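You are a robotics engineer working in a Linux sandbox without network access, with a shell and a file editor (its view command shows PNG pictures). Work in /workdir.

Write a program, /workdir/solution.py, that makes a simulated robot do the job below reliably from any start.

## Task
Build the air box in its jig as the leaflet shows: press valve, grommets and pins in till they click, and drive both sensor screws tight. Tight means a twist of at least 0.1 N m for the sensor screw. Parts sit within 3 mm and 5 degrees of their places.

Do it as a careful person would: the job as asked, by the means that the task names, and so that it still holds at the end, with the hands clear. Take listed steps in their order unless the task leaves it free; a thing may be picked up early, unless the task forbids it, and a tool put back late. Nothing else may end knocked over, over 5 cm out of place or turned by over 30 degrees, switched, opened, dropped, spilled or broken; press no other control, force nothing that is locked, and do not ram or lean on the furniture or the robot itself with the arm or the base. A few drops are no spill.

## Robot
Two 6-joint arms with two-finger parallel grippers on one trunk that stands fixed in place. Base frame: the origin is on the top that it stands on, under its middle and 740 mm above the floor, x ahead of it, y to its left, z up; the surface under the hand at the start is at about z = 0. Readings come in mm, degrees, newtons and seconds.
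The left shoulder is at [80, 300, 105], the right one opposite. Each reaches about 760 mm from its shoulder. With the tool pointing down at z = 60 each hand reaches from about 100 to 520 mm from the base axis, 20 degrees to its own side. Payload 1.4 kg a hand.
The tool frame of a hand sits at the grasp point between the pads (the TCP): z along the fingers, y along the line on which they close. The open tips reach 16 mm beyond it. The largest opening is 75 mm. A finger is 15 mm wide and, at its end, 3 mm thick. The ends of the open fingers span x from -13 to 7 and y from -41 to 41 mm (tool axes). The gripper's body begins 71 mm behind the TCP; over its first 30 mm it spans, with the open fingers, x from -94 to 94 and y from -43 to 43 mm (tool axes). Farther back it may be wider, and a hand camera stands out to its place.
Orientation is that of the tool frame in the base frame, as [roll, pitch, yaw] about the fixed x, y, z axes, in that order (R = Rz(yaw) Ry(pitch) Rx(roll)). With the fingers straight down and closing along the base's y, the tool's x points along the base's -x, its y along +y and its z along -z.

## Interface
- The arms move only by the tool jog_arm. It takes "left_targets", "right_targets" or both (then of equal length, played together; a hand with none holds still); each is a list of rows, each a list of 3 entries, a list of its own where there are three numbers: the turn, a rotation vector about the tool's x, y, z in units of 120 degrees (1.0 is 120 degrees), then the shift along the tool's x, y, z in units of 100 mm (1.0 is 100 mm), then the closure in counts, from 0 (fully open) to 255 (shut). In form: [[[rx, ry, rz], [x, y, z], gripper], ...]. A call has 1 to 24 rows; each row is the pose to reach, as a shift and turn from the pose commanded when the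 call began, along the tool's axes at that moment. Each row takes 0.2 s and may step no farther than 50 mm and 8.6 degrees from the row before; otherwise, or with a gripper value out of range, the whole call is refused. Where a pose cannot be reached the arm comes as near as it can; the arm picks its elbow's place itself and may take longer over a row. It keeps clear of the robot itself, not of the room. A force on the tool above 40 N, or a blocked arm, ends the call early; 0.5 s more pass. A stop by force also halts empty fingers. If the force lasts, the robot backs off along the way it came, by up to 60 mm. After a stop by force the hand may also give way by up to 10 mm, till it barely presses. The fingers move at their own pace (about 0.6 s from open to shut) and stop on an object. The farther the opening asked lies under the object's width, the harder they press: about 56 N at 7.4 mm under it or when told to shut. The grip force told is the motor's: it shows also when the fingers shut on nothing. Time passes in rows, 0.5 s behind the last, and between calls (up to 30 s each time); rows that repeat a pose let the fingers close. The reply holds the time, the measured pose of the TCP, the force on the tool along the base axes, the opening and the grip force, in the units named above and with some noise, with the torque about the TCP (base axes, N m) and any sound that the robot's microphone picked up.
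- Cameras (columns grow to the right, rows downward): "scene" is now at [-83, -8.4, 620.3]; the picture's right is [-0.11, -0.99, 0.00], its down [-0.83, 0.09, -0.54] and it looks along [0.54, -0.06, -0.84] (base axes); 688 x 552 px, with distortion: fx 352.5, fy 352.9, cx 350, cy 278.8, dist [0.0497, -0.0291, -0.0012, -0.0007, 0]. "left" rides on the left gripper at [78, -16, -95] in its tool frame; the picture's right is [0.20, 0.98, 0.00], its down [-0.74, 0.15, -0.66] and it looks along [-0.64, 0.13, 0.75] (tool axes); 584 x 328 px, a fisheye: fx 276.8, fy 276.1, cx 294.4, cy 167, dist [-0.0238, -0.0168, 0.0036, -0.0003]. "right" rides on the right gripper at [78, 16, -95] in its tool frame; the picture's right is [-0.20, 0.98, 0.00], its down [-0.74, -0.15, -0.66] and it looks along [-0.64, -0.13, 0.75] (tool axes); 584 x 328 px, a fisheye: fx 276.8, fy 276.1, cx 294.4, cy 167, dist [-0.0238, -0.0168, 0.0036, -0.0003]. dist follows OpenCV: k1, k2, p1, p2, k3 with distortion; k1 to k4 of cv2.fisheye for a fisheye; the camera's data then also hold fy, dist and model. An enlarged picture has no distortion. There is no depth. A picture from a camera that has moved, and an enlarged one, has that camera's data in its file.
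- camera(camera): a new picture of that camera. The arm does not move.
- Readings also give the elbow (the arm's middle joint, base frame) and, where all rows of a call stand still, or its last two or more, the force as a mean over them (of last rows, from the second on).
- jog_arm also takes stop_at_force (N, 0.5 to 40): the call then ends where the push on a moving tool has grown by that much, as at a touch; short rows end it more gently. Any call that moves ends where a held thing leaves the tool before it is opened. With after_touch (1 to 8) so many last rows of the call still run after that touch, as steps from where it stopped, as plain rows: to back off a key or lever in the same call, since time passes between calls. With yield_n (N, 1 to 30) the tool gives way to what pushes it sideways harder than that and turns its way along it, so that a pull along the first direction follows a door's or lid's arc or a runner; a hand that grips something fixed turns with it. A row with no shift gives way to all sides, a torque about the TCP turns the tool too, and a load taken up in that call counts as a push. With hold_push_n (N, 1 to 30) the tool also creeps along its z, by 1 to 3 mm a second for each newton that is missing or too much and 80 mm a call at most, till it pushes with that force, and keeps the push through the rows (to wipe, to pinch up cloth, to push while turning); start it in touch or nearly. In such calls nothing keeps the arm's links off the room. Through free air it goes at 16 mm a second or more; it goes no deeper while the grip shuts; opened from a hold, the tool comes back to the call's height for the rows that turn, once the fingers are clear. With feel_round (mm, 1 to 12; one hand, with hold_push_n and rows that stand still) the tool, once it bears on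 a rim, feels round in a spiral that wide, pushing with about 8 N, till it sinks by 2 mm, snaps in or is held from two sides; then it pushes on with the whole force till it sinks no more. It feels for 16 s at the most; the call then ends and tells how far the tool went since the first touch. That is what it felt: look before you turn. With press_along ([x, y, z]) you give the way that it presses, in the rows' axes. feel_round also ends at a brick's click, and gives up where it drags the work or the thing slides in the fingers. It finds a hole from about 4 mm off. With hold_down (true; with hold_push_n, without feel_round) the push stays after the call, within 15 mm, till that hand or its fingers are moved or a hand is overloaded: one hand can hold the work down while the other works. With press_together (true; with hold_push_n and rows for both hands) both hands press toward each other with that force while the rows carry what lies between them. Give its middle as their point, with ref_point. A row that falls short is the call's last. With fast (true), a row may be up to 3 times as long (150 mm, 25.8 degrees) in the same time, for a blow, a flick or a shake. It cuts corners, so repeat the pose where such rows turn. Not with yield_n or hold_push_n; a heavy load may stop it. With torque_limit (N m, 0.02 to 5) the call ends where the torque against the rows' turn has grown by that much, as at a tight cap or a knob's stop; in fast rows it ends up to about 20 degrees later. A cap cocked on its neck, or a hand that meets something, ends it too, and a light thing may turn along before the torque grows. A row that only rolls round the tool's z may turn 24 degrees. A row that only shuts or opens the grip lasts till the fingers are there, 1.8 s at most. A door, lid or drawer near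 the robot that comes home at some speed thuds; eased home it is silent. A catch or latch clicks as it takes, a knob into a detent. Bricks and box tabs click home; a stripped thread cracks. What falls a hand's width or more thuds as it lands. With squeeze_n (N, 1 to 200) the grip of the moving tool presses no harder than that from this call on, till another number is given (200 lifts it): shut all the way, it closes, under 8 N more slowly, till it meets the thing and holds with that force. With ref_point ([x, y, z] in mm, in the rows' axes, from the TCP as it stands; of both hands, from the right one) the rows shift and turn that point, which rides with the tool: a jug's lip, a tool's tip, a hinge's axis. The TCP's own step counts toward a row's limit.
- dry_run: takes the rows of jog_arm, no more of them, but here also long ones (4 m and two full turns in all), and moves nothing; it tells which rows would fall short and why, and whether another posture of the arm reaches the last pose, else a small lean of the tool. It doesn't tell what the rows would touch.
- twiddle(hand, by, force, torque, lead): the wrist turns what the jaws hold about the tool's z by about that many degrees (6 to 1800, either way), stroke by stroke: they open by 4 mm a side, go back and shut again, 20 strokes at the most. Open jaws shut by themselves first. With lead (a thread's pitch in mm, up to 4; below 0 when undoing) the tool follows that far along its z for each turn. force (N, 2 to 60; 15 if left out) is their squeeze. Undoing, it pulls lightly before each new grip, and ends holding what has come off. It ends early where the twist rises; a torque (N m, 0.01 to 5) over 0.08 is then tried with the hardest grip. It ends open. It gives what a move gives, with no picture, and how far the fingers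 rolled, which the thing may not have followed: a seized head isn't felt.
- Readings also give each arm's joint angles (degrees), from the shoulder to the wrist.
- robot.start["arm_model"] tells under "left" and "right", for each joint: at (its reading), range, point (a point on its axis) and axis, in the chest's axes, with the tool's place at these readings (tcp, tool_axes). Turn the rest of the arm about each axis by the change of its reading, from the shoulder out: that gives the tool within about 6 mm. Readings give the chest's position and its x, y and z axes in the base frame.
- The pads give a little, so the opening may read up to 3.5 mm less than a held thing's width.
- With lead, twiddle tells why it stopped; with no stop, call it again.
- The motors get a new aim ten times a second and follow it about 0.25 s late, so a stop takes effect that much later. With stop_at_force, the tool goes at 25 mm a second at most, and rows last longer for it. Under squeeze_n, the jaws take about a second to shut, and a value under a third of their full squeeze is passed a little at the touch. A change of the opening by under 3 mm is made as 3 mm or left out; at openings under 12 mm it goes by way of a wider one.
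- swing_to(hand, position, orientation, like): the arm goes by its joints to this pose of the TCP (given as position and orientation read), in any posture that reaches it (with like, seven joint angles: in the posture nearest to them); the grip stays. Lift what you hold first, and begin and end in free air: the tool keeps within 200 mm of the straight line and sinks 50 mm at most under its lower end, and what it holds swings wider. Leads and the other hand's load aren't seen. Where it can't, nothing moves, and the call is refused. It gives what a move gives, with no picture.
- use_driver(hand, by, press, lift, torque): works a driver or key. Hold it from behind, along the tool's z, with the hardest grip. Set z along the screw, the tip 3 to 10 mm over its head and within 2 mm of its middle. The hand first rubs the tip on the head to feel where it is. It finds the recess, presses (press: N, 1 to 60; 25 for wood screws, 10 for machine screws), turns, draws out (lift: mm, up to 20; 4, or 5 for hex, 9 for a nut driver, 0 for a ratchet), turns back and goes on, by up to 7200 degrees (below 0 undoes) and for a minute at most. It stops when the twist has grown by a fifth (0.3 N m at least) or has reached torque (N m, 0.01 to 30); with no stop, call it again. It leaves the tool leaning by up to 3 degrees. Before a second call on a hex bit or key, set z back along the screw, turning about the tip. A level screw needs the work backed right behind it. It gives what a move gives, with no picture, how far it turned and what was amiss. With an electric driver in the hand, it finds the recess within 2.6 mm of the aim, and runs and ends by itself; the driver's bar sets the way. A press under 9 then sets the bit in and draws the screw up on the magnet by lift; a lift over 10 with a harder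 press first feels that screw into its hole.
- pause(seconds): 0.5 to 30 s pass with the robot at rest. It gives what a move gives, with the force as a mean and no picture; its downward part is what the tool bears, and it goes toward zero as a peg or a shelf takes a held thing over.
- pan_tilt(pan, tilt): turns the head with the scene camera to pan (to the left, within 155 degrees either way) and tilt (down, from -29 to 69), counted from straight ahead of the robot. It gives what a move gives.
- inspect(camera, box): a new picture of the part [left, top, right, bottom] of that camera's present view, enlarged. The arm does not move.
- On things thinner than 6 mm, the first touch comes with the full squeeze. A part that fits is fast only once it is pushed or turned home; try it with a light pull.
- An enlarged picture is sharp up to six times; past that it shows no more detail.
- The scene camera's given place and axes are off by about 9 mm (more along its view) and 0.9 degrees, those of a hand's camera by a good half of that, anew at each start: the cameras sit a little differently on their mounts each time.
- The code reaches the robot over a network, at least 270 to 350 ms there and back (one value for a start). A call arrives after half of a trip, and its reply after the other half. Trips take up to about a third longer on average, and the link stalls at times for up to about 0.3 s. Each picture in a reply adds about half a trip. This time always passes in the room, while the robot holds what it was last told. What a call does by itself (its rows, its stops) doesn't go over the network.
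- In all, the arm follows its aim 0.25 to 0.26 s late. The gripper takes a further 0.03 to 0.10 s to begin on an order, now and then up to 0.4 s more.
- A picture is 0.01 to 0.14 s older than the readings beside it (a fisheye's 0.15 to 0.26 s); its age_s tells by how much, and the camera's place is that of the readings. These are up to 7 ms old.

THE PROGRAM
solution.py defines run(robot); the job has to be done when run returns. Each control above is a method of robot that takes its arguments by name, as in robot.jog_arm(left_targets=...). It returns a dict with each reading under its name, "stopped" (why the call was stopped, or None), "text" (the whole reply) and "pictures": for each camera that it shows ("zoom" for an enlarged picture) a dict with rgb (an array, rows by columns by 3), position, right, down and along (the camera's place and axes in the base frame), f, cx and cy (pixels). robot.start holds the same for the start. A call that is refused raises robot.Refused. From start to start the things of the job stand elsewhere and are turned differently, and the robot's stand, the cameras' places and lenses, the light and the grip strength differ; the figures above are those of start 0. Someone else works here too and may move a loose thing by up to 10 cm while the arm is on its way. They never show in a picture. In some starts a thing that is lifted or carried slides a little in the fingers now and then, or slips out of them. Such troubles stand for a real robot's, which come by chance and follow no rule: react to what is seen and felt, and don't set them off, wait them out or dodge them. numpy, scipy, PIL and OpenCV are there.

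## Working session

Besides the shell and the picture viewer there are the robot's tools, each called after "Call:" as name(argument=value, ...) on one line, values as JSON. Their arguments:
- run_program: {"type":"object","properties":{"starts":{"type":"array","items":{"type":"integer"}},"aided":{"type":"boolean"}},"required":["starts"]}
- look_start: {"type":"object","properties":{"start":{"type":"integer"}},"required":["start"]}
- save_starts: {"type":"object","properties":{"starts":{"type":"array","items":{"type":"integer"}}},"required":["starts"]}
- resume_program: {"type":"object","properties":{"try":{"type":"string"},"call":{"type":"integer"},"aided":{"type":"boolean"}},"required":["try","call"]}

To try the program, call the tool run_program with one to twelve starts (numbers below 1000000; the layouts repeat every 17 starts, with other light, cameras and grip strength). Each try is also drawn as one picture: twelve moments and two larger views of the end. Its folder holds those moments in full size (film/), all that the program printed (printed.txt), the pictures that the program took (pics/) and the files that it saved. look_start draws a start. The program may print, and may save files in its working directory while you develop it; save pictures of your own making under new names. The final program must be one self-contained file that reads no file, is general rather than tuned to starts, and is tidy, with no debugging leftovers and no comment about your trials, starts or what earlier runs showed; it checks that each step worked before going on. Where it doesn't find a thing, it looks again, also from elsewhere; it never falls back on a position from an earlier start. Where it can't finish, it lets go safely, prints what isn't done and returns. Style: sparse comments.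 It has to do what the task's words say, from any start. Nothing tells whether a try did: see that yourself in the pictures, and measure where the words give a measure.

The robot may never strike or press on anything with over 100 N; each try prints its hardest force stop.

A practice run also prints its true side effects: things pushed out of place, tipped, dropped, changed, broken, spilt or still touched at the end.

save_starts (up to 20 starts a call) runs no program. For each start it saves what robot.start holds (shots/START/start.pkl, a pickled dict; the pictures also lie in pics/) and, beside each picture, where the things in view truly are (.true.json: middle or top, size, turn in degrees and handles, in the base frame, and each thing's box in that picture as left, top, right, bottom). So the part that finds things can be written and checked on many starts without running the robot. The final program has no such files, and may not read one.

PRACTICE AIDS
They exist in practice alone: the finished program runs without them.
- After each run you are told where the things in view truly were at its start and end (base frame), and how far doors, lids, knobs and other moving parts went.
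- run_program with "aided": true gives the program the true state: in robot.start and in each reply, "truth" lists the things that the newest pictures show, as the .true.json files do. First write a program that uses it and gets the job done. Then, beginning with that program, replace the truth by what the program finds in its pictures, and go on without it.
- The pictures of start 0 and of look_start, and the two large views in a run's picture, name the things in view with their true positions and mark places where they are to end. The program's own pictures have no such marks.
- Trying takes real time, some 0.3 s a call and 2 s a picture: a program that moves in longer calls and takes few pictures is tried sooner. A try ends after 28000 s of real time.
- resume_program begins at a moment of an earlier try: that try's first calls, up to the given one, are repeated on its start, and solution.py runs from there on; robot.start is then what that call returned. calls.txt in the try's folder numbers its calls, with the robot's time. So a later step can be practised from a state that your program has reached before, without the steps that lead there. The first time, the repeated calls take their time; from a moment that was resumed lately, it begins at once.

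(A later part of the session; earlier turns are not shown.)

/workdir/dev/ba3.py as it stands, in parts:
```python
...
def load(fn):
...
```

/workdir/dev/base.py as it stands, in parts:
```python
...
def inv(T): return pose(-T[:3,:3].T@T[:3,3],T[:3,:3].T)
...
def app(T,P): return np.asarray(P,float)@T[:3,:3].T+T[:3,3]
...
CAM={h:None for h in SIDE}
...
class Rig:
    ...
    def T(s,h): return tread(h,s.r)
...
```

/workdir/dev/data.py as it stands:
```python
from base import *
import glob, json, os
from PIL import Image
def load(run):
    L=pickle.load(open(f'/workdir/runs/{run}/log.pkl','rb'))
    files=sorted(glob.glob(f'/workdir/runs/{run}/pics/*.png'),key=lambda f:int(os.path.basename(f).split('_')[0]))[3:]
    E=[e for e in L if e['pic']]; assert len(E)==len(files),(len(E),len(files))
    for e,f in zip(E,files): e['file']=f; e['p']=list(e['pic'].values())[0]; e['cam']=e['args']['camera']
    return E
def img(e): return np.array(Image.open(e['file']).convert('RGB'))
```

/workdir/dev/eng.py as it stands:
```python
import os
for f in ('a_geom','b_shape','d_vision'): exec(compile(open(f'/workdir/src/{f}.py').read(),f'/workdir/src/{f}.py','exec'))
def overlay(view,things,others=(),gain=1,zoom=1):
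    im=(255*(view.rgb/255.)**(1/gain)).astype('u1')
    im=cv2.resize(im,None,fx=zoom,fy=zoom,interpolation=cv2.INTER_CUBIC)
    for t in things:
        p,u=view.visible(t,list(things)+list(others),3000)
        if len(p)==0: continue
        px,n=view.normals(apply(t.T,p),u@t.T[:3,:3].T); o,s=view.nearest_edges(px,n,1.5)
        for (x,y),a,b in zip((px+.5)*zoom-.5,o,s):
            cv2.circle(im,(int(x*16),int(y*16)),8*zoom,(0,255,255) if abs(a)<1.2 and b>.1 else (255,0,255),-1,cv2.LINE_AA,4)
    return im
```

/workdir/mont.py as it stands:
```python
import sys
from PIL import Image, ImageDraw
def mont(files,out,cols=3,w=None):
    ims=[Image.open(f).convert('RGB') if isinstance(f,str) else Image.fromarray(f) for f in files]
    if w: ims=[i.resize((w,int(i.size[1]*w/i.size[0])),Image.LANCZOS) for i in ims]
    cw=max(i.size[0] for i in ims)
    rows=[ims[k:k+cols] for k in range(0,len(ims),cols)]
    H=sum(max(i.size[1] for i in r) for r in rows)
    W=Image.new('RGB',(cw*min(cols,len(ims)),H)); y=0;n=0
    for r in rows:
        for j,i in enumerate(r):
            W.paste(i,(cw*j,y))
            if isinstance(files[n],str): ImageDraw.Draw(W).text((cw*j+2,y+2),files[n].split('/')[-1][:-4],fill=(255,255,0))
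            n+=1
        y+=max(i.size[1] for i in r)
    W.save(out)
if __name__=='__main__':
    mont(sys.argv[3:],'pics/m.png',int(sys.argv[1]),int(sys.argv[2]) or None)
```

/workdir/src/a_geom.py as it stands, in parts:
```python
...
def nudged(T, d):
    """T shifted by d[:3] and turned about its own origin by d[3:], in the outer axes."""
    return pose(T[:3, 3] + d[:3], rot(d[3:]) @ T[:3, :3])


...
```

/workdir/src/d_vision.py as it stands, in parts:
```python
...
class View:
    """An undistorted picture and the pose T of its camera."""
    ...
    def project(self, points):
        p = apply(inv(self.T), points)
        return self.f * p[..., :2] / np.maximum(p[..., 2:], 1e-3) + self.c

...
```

View /workdir/pics/m.png

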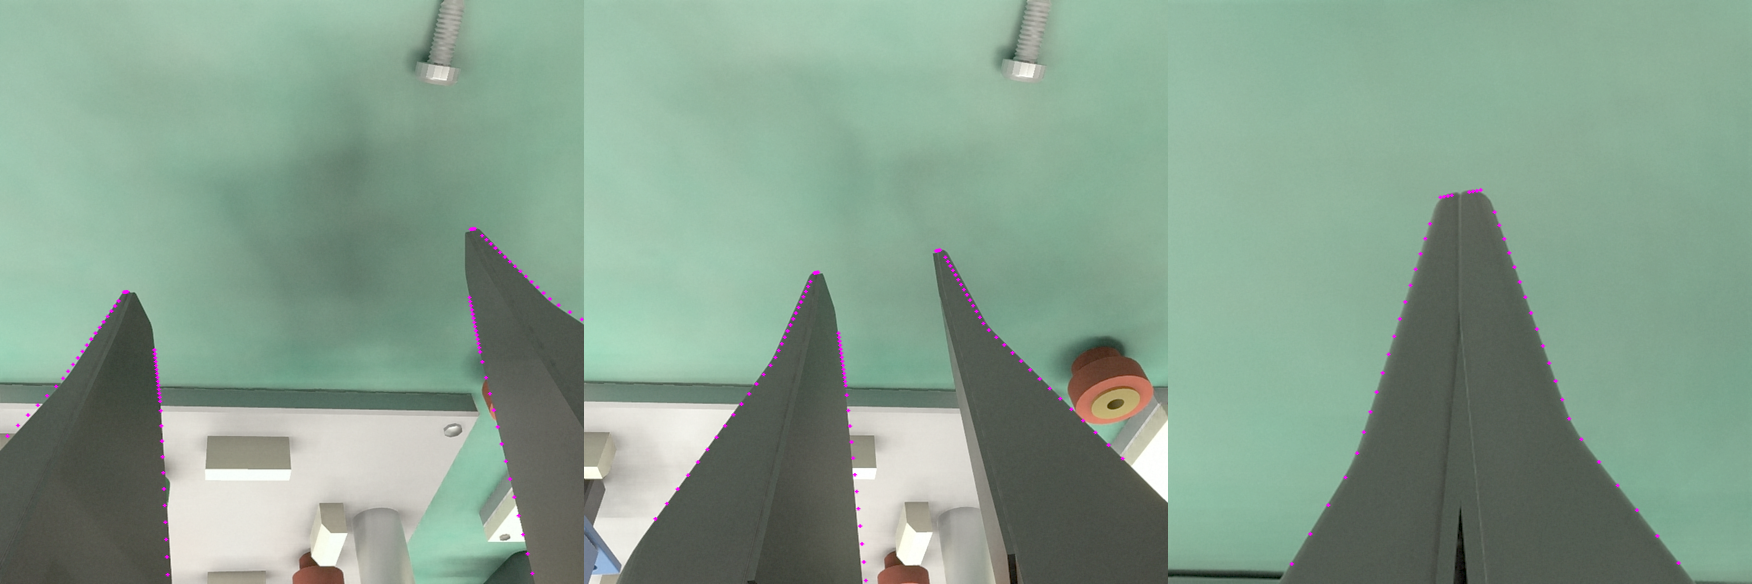

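```bash
cd /workdir/dev && cat > fing2.py <<'E'
import base,pickle,cv2,numpy as np,sys
sys.path.insert(0,'..')
from mont import mont
ims=[];out={'left':[],'right':[]}
for s in range(17):
    S=pickle.load(open(f'../shots/{s}/start.pkl','rb'))
    for h in ('left','right'):
        p=S['pictures'][h]; f=531; K=np.array([[p['f'],0,p['cx']],[0,p['fy'],p['cy']],[0,0,1]])
        N=np.array([[f,0,292],[0,f,325],[0,0,1.]])
        m=cv2.fisheye.initUndistortRectifyMap(K,np.array(p['dist'],float),np.eye(3),N,(584,584),cv2.CV_32FC1)
        im=cv2.remap(p['rgb'],*m,cv2.INTER_CUBIC); im=(255*(im/255.)**.6).astype('u1')
        C=base.CAM[h]; P=base.app(base.inv(C),[[7,-38.5,16],[7,38.5,16]]); px=f*P[:,:2]/P[:,2:]+[292,325]
        for a in px: cv2.drawMarker(im,(int(a[0]),int(a[1])),(255,0,255),0,9)
        if h=='right': ims.append(im[170:370,40:544].copy())
        if s==0: print(h,px,[k for k in p if k!='rgb'])
mont(ims[:15],'../pics/m.png',3)
E
python3 fing2.py; python3 kin2.py | grep -A0 '\[\['
```

```text
left [[139.17 224.27]
 [443.11 277.76]] ['position', 'right', 'down', 'along', 'f', 'cx', 'cy', 'fy', 'dist', 'model', 'age_s']
right [[140.89 277.76]
 [444.83 224.27]] ['position', 'right', 'down', 'along', 'f', 'cx', 'cy', 'fy', 'dist', 'model', 'age_s']
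    [[-1.11, -0.6, 0.28, -0.48, 4.03, -1.68], [0.0, 0.16, -0.12, 0.21, -0.33, 0.54], [0.0, -0.6, 0.28, 0.05, 0.06, -0.15], [-0.13, -0.05, -0.01, -0.06, -0.02, -0.02], [-1.99, -3.88, -0.08, -0.09, -0.31, 0.04], [8.66, -4.78, -8.52, 0.53, 0.24, 0.02], [0.01, -1.96, -0.08, 0.02, -0.8, -0.08]]
--
    [[0.19, -0.11, 0.31, 1.55, -1.82, 0.9], [-0.0, 0.08, 0.0, 0.22, 0.38, -0.41], [-0.0, -0.11, 0.31, 0.06, 0.07, -0.0], [-0.12, -0.07, -0.03, -0.06, -0.07, -0.07], [10.31, 2.34, -0.81, 0.14, -0.85, 0.08], [8.63, 5.59, -5.19, -0.34, 0.12, -0.04], [-0.0, -0.57, -0.1, -0.14, 0.07, -0.03]]
--
    [[-0.34, 0.06, -0.19, -0.02, 0.7, -3.26], [0.0, 0.06, 0.05, 0.22, 0.45, -0.3], [0.0, 0.06, -0.19, 0.18, -0.05, -0.03], [-0.17, -0.02, 0.0, -0.01, -0.07, -0.03], [0.52, 2.94, -0.27, 0.03, -0.58, -0.01], [5.24, -2.52, -2.04, 0.15, 0.2, -0.02], [-0.03, -0.33, 0.04, 0.21, -0.29, -0.04]]
--
    [[0.11, 0.09, -0.06, -0.57, -0.61, 0.9], [0.0, 0.05, -0.01, 0.31, 0.11, -0.01], [-0.0, 0.09, -0.06, 0.12, 0.18, -0.04], [-0.15, -0.08, -0.04, -0.03, -0.05, -0.07], [-1.77, 0.84, -1.61, 0.03, -0.78, -0.04], [-0.02, -0.63, -3.22, 0.05, 0.51, 0.04], [-0.03, 0.19, 0.25, 0.41, -0.11, -0.0]]
```

View /workdir/pics/m.png

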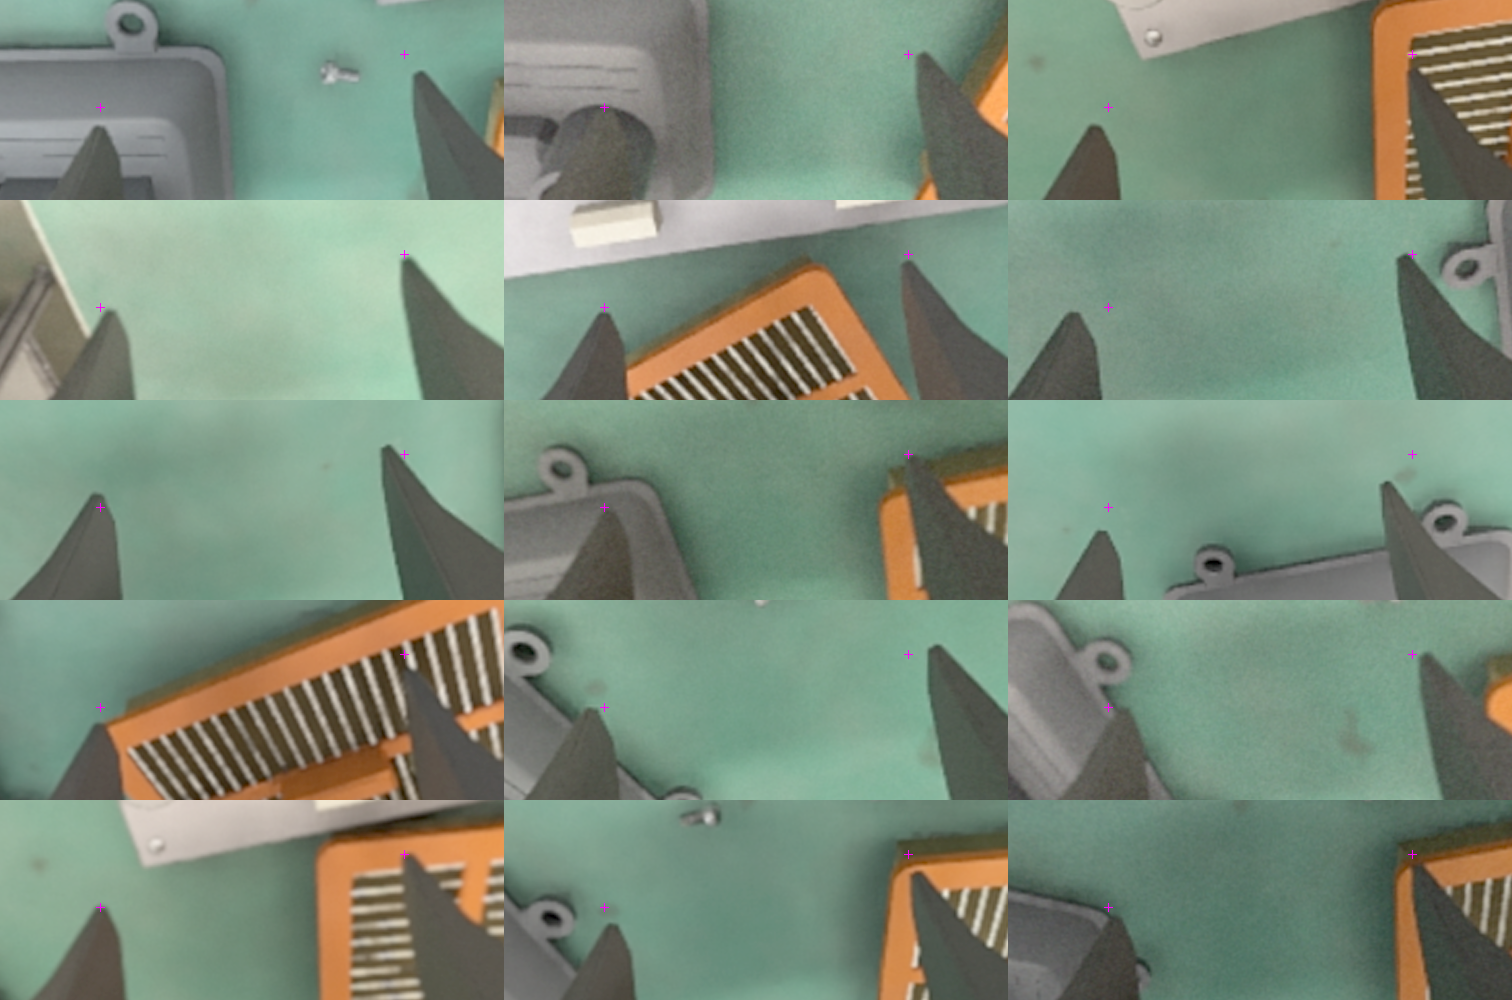

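```bash
cd /workdir/dev && cat > fing.py <<'E'
import data, base
from eng import *
from scipy.optimize import least_squares
import sys; sys.path.insert(0,'..')
from mont import mont
np.set_printoptions(precision=2,suppress=True,linewidth=200)
E=data.load('006_start10')
V=[View(dict(e['p'],rgb=data.img(e)),base.CAM['right']) for e in E]; W=[e['r']['right_width'] for e in E]
C=[]
for v in V:
    g=v.rgb[...,1].astype('f4'); k=4
    g=cv2.resize(g,None,fx=k,fy=k,interpolation=cv2.INTER_CUBIC)
    m=(g<92).astype('u1'); m[(372 if v.f<600 else 560)*k:]=0
    n,lab,st,_=cv2.connectedComponentsWithStats(m); m=np.isin(lab,[i for i in range(1,n) if st[i,1]+st[i,3]>=(371*k) and st[i,4]>20000]).astype('u1')
    c=np.vstack([c[:,0] for c in cv2.findContours(m,cv2.RETR_EXTERNAL,cv2.CHAIN_APPROX_NONE)[0]])[::6]
    c=(c+.5)/k-.5; c=c[(c[:,1]<(335 if v.f<600 else 550))|((c[:,1]<368)&(c[:,0]<420))]; c=c[(c[:,0]>3)&(c[:,0]<580)]
    C.append(c)
def poly(x):
    return np.array([[x[0],x[1],-30],x[2:5],x[5:8],[6.5,x[8],14.5],[6.5,0,14.5],[x[9],0,x[10]],[x[11],0,x[12]],[x[13],0,-20]])
def res(x):
    out=[]
    for v,w,c in zip(V,W,C):
        v.T=nudged(base.CAM['right'],x[14:20]); d=[]
        for side in (1,-1):
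            p=v.project((poly(x)+[0,w/2,0])*[1,side,1])
            for a,b in zip(p,p[1:]):
                t=np.clip((c-a)@(b-a)/((b-a)@(b-a)),0,1); d.append(norm(c-a-t[:,None]*(b-a),axis=1))
        out.append(np.min(d,0)*(1 if v.f<600 else .4))
    return np.r_[np.concatenate(out),(x-x0)/np.r_[[5]*14,9,9,9,.3,.3,.3]]
x0=np.array([3,13,4,6.4,-9,6,2.2,13.5,1.2,2,14.5,-8,9,-33,-9,-3.4,13,0,0,0.])
s=least_squares(res,x0,loss='soft_l1'); s=least_squares(res,s.x,loss='cauchy'); x=s.x
print(poly(x),x[14:],np.median(s.fun),np.percentile(s.fun,90)); res(x)
ims=[]
for i in (0,1,2,5):
    v=V[i]; k=3 if i<5 else 1; im=cv2.resize((255*(v.rgb/255.)**.5).astype('u1'),None,fx=k,fy=k,interpolation=cv2.INTER_CUBIC)
    for side in (1,-1):
        p=(v.project((poly(x)+[0,W[i]/2,0])*[1,side,1])+.5)*k-.5; cv2.polylines(im,[(p*16).astype('i4')],False,(255,0,255),1,cv2.LINE_AA,4)
    ims.append(im[210*k:400*k] if i<5 else im[150:500])
mont(ims[:3],'../pics/m.png',1,1400)
E
python3 fing.py
```

```text
[[  18.68   21.75  -30.  ]
 [  14.17    6.36   13.45]
 [  12.61    1.77   42.3 ]
 [   6.5  -189.61   14.5 ]
 [   6.5     0.     14.5 ]
 [  18.44    0.     43.66]
 [   0.49    0.     43.69]
 [ -53.36    0.    -20.  ]] [-2.97 -4.81 38.55 -0.83 -0.   -0.33] 0.39434999189993314 2.931716531395345
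```

View /workdir/pics/m.png

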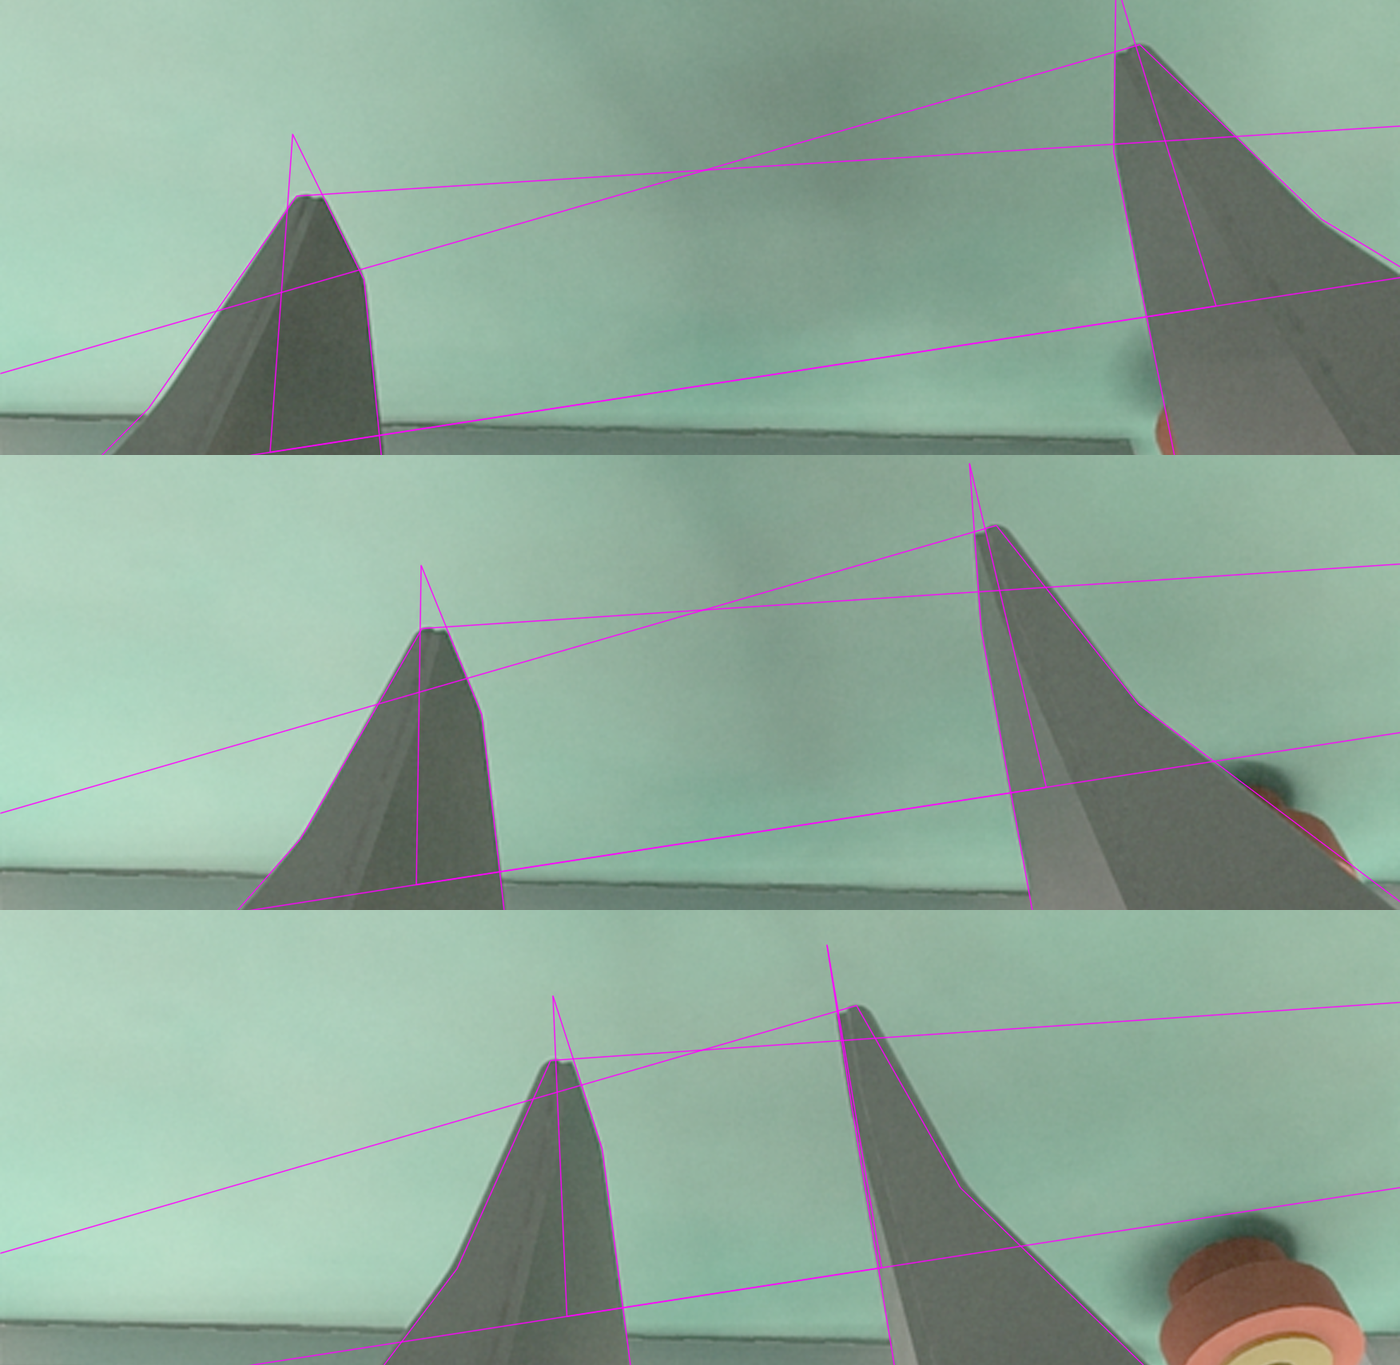

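```bash
cd /workdir/dev && cat > fing.py <<'E'
import data, base
from eng import *
from scipy.optimize import least_squares
np.set_printoptions(precision=2,suppress=True,linewidth=200)
E=data.load('006_start10')
V=[View(dict(e['p'],rgb=data.img(e)),base.CAM['right']) for e in E]; W=[e['r']['right_width'] for e in E]
P={'apex':[((303,195),(1140,44)),((429,173),(996,70)),((554,150),(857,95))],
'pad':[((323,197),(1116,53)),((446,175),(976,79)),((572,153),(838,104))],
'ik':[((365,282),(1115,152)),((482,258),(981,175)),((602,237),None)],
'ok':[((163,400),(1315,220)),((303,378),(1140,250)),((458,355),(962,277))]}
def res(x):
    o=[]
    for k,(n,L) in enumerate(P.items()):
        for v,w,lr in zip(V,W,L):
            v.T=nudged(base.CAM['right'],x[:6])
            for side,px in zip((-1,1),lr):
                if px is None: continue
                o+=list(v.project((x[6+3*k:9+3*k]+[0,w/2,0])*[1,side,1])-((np.array(px)+.5)/2.397-.5+[0,210]))
    return np.r_[o,x[3:6]/.6,(x[6]-6.5)*10,(x[8]-15)*10]
s=least_squares(res,np.r_[-9,-3,13,0,0,0,6.5,1,15,6,0,15,-8,0,10,5,6,-10]); print(s.x.reshape(-1,3),np.abs(s.fun).max())
res(s.x)
def on(px,y,v=V[0]):
    r=v.T[:3,:3]@np.r_[(np.array(px)-v.c)/v.f,1]; return v.T[:3,3]+r*(y-v.T[1,3])/r[1]
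y=s.x[10]
for p in [(153,340),(160,400),(165,480),(171,583)]: print(on(p,-37.5-y))
for p in [(104,340),(85,380),(40,480)]: print('front',on(p,-37.5-y))
E
python3 fing.py
```

```text
[[ -8.45  -3.01  10.3 ]
 [ -0.06  -0.     0.11]
 [  6.5    1.86  15.  ]
 [  6.1    0.01  14.71]
 [ -4.1   -0.27  14.19]
 [  6.69   7.25 -12.28]] 1.490301389936235
[ -6.76 -37.51  12.09]
[-16.84 -37.51   1.48]
[-27.77 -37.51 -13.69]
[-40.54 -37.51 -31.84]
front [  9.53 -37.51  -6.11]
front [ 10.23 -37.51 -17.81]
front [ 11.04 -37.51 -39.31]
```

```bash
cd /workdir && ls runs/007_start10/pics/*.png runs/004_start0/pics/*.png runs/003_start0/pics/*.png | xargs -n1 basename | tr '\n' ' '; cd dev; python3 - <<'E'
from data import *
for run in ('007_start10','006_start10'):
    E=load(run)
    for i,e in enumerate(E): print(run,i,e['cam'],e['name'],e['args'].get('box'),e['r']['right_width'],e['r']['right_position'],e['r']['right_orientation'],os.path.basename(e['file']))
E
cat ../solution.py; head -60 ../runs/007_start10/printed.txt
```

```text
000_left.png 000_right.png 000_scene.png 003_left.png 005_left.png 007_zoom.png 008_zoom.png 011_left.png 015_scene.png 000_left.png 000_right.png 000_scene.png 007_scene.png 008_zoom.png 009_zoom.png 010_zoom.png 011_zoom.png 012_zoom.png 013_zoom.png 014_zoom.png 015_zoom.png 016_zoom.png 018_zoom.png 019_zoom.png 020_zoom.png 021_zoom.png 022_zoom.png 023_zoom.png 024_zoom.png 025_zoom.png 000_left.png 000_right.png 000_scene.png 005_zoom.png 006_zoom.png 011_zoom.png 012_zoom.png 016_zoom.png 017_zoom.png 022_zoom.png 023_zoom.png 007_start10 0 scene inspect [np.float64(379.0095281952341), np.float64(171.7910100007445), np.float64(479.0095281952341), np.float64(251.7910100007445)] 0.0 [218.9, -73.5, 338.2] [84.5, 47.0, 157.8] 005_zoom.png
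007_start10 1 scene inspect [np.float64(368.6343139838086), np.float64(133.61202707123851), np.float64(608.6343139838086), np.float64(325.6120270712385)] 0.0 [218.9, -73.5, 338.2] [84.5, 47.0, 157.8] 006_zoom.png
007_start10 2 scene inspect [np.float64(397.301910628388), np.float64(159.21415138269384), np.float64(497.301910628388), np.float64(239.21415138269384)] 75.0 [363.1, -146.6, 217.3] [-125.5, -38.9, 30.4] 011_zoom.png
007_start10 3 scene inspect [np.float64(370.3364101666044), np.float64(86.07994454647496), np.float64(610.3364101666044), np.float64(278.07994454647496)] 75.0 [363.1, -146.6, 217.3] [-125.5, -38.9, 30.4] 012_zoom.png
007_start10 4 scene inspect [np.float64(349.1639975205194), np.float64(167.0531916649702), np.float64(449.1639975205194), np.float64(247.0531916649702)] 37.0 [206.5, -34.9, 343.4] [119.0, -45.0, 170.9] 016_zoom.png
007_start10 5 scene inspect [np.float64(339.99622804123175), np.float64(86.97785919969431), np.float64(579.9962280412317), np.float64(278.9778591996943)] 37.0 [206.5, -34.9, 343.4] [119.0, -45.0, 170.9] 017_zoom.png
007_start10 6 scene inspect [np.float64(315.7665535084132), np.float64(173.9715281788297), np.float64(415.7665535084132), np.float64(253.9715281788297)] 37.0 [202.6, 6.7, 341.4] [-92.7, 45.8, 0.6] 022_zoom.png
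007_start10 7 scene inspect [np.float64(307.1385978185904), np.float64(115.89535207513063), np.float64(547.1385978185904), np.float64(307.89535207513063)] 37.0 [202.6, 6.7, 341.4] [-92.7, 45.8, 0.6] 023_zoom.png
006_start10 0 right inspect [169.0, 25.0, 419.0, 275.0] 75.0 [165.6, -61.1, 69.1] [179.7, 0.0, -160.0] 053_zoom.png
006_start10 1 right inspect [169.0, 25.0, 419.0, 275.0] 50.0 [165.7, -61.4, 69.3] [179.7, -0.1, -160.0] 055_zoom.png
006_start10 2 right inspect [169.0, 25.0, 419.0, 275.0] 25.0 [165.9, -61.6, 69.3] [179.7, -0.1, -160.1] 057_zoom.png
006_start10 3 right inspect [169.0, 25.0, 419.0, 275.0] 10.0 [165.9, -61.8, 69.5] [179.8, -0.2, -160.1] 060_zoom.png
006_start10 4 right inspect [169.0, 25.0, 419.0, 275.0] 0.0 [166.1, -61.6, 69.5] [179.7, -0.2, -160.1] 062_zoom.png
006_start10 5 right inspect [246.0, 97.0, 342.0, 193.0] 0.0 [166.1, -61.6, 69.5] [179.7, -0.2, -160.1] 063_zoom.png
import sys; sys.path.insert(0,'/workdir/dev')
from base import *
def run(robot):
    g=Rig(robot); h='right'; rng=np.random.default_rng(0)
    p=robot.start['pictures']['scene']; C=campose(p)
    def px(P):
        c=app(inv(C),P); return np.array([p['f']*c[0]/c[2]+p['cx'],p['fy']*c[1]/c[2]+p['cy']])
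    g.joints(h,np.array([0,5,90,55,0,0.]),hold=0)
    for name,ax,sg,grip in (('side',1,1,255),('side',1,-1,0),('front',0,1,130),('back',0,-1,130)):
        best=(0,None)
        for _ in range(20000):
            P=rng.uniform([200,-150,220],[420,100,350]); u=C[:3,3]-P; u/=np.linalg.norm(u); u*=sg
            z=np.cross(u,rng.normal(size=3)); z/=np.linalg.norm(z)
            R=np.column_stack([np.cross(u,z),u,z]) if ax==1 else np.column_stack([u,np.cross(z,u),z])
            q=ik(h,pose(P,R))
            if margin(q)>best[0] and z[1]>.5 and z[2]<.1: best=(margin(q),q)
        if best[1] is None: continue
        print(name,best); g.joints(h,best[1],hold=5); g.fingers(h,grip)
        for off,w in ((-15,50),(-90,120)):
            c=px(app(g.T(h),[0,0,off])); g.call('inspect',camera='scene',box=[c[0]-w,c[1]-w*.8,c[0]+w,c[1]+w*.8]); g.log[-1]['what']=name
    g.save()
side (np.float64(39.163450601769256), array([ 23.58, -46.47, 135.84,  -5.04,  48.76,  47.43]))
side (np.float64(0.6633988860913433), array([ -2.59,   9.65, 100.57,  86.36,  62.97, 117.34]))
front (np.float64(22.40525296658093), array([ 27.55, -15.49, 102.65,  56.25,  65.59,  86.33]))
back (np.float64(45.85212001547742), array([ 50.15, -36.24, 126.13,   1.99,  42.15, -46.43]))
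```

```bash
cd /workdir && python3 mont.py 2 688 runs/007_start10/pics/0{06,12,17,23}_zoom.png
```

```text
(no output)
```

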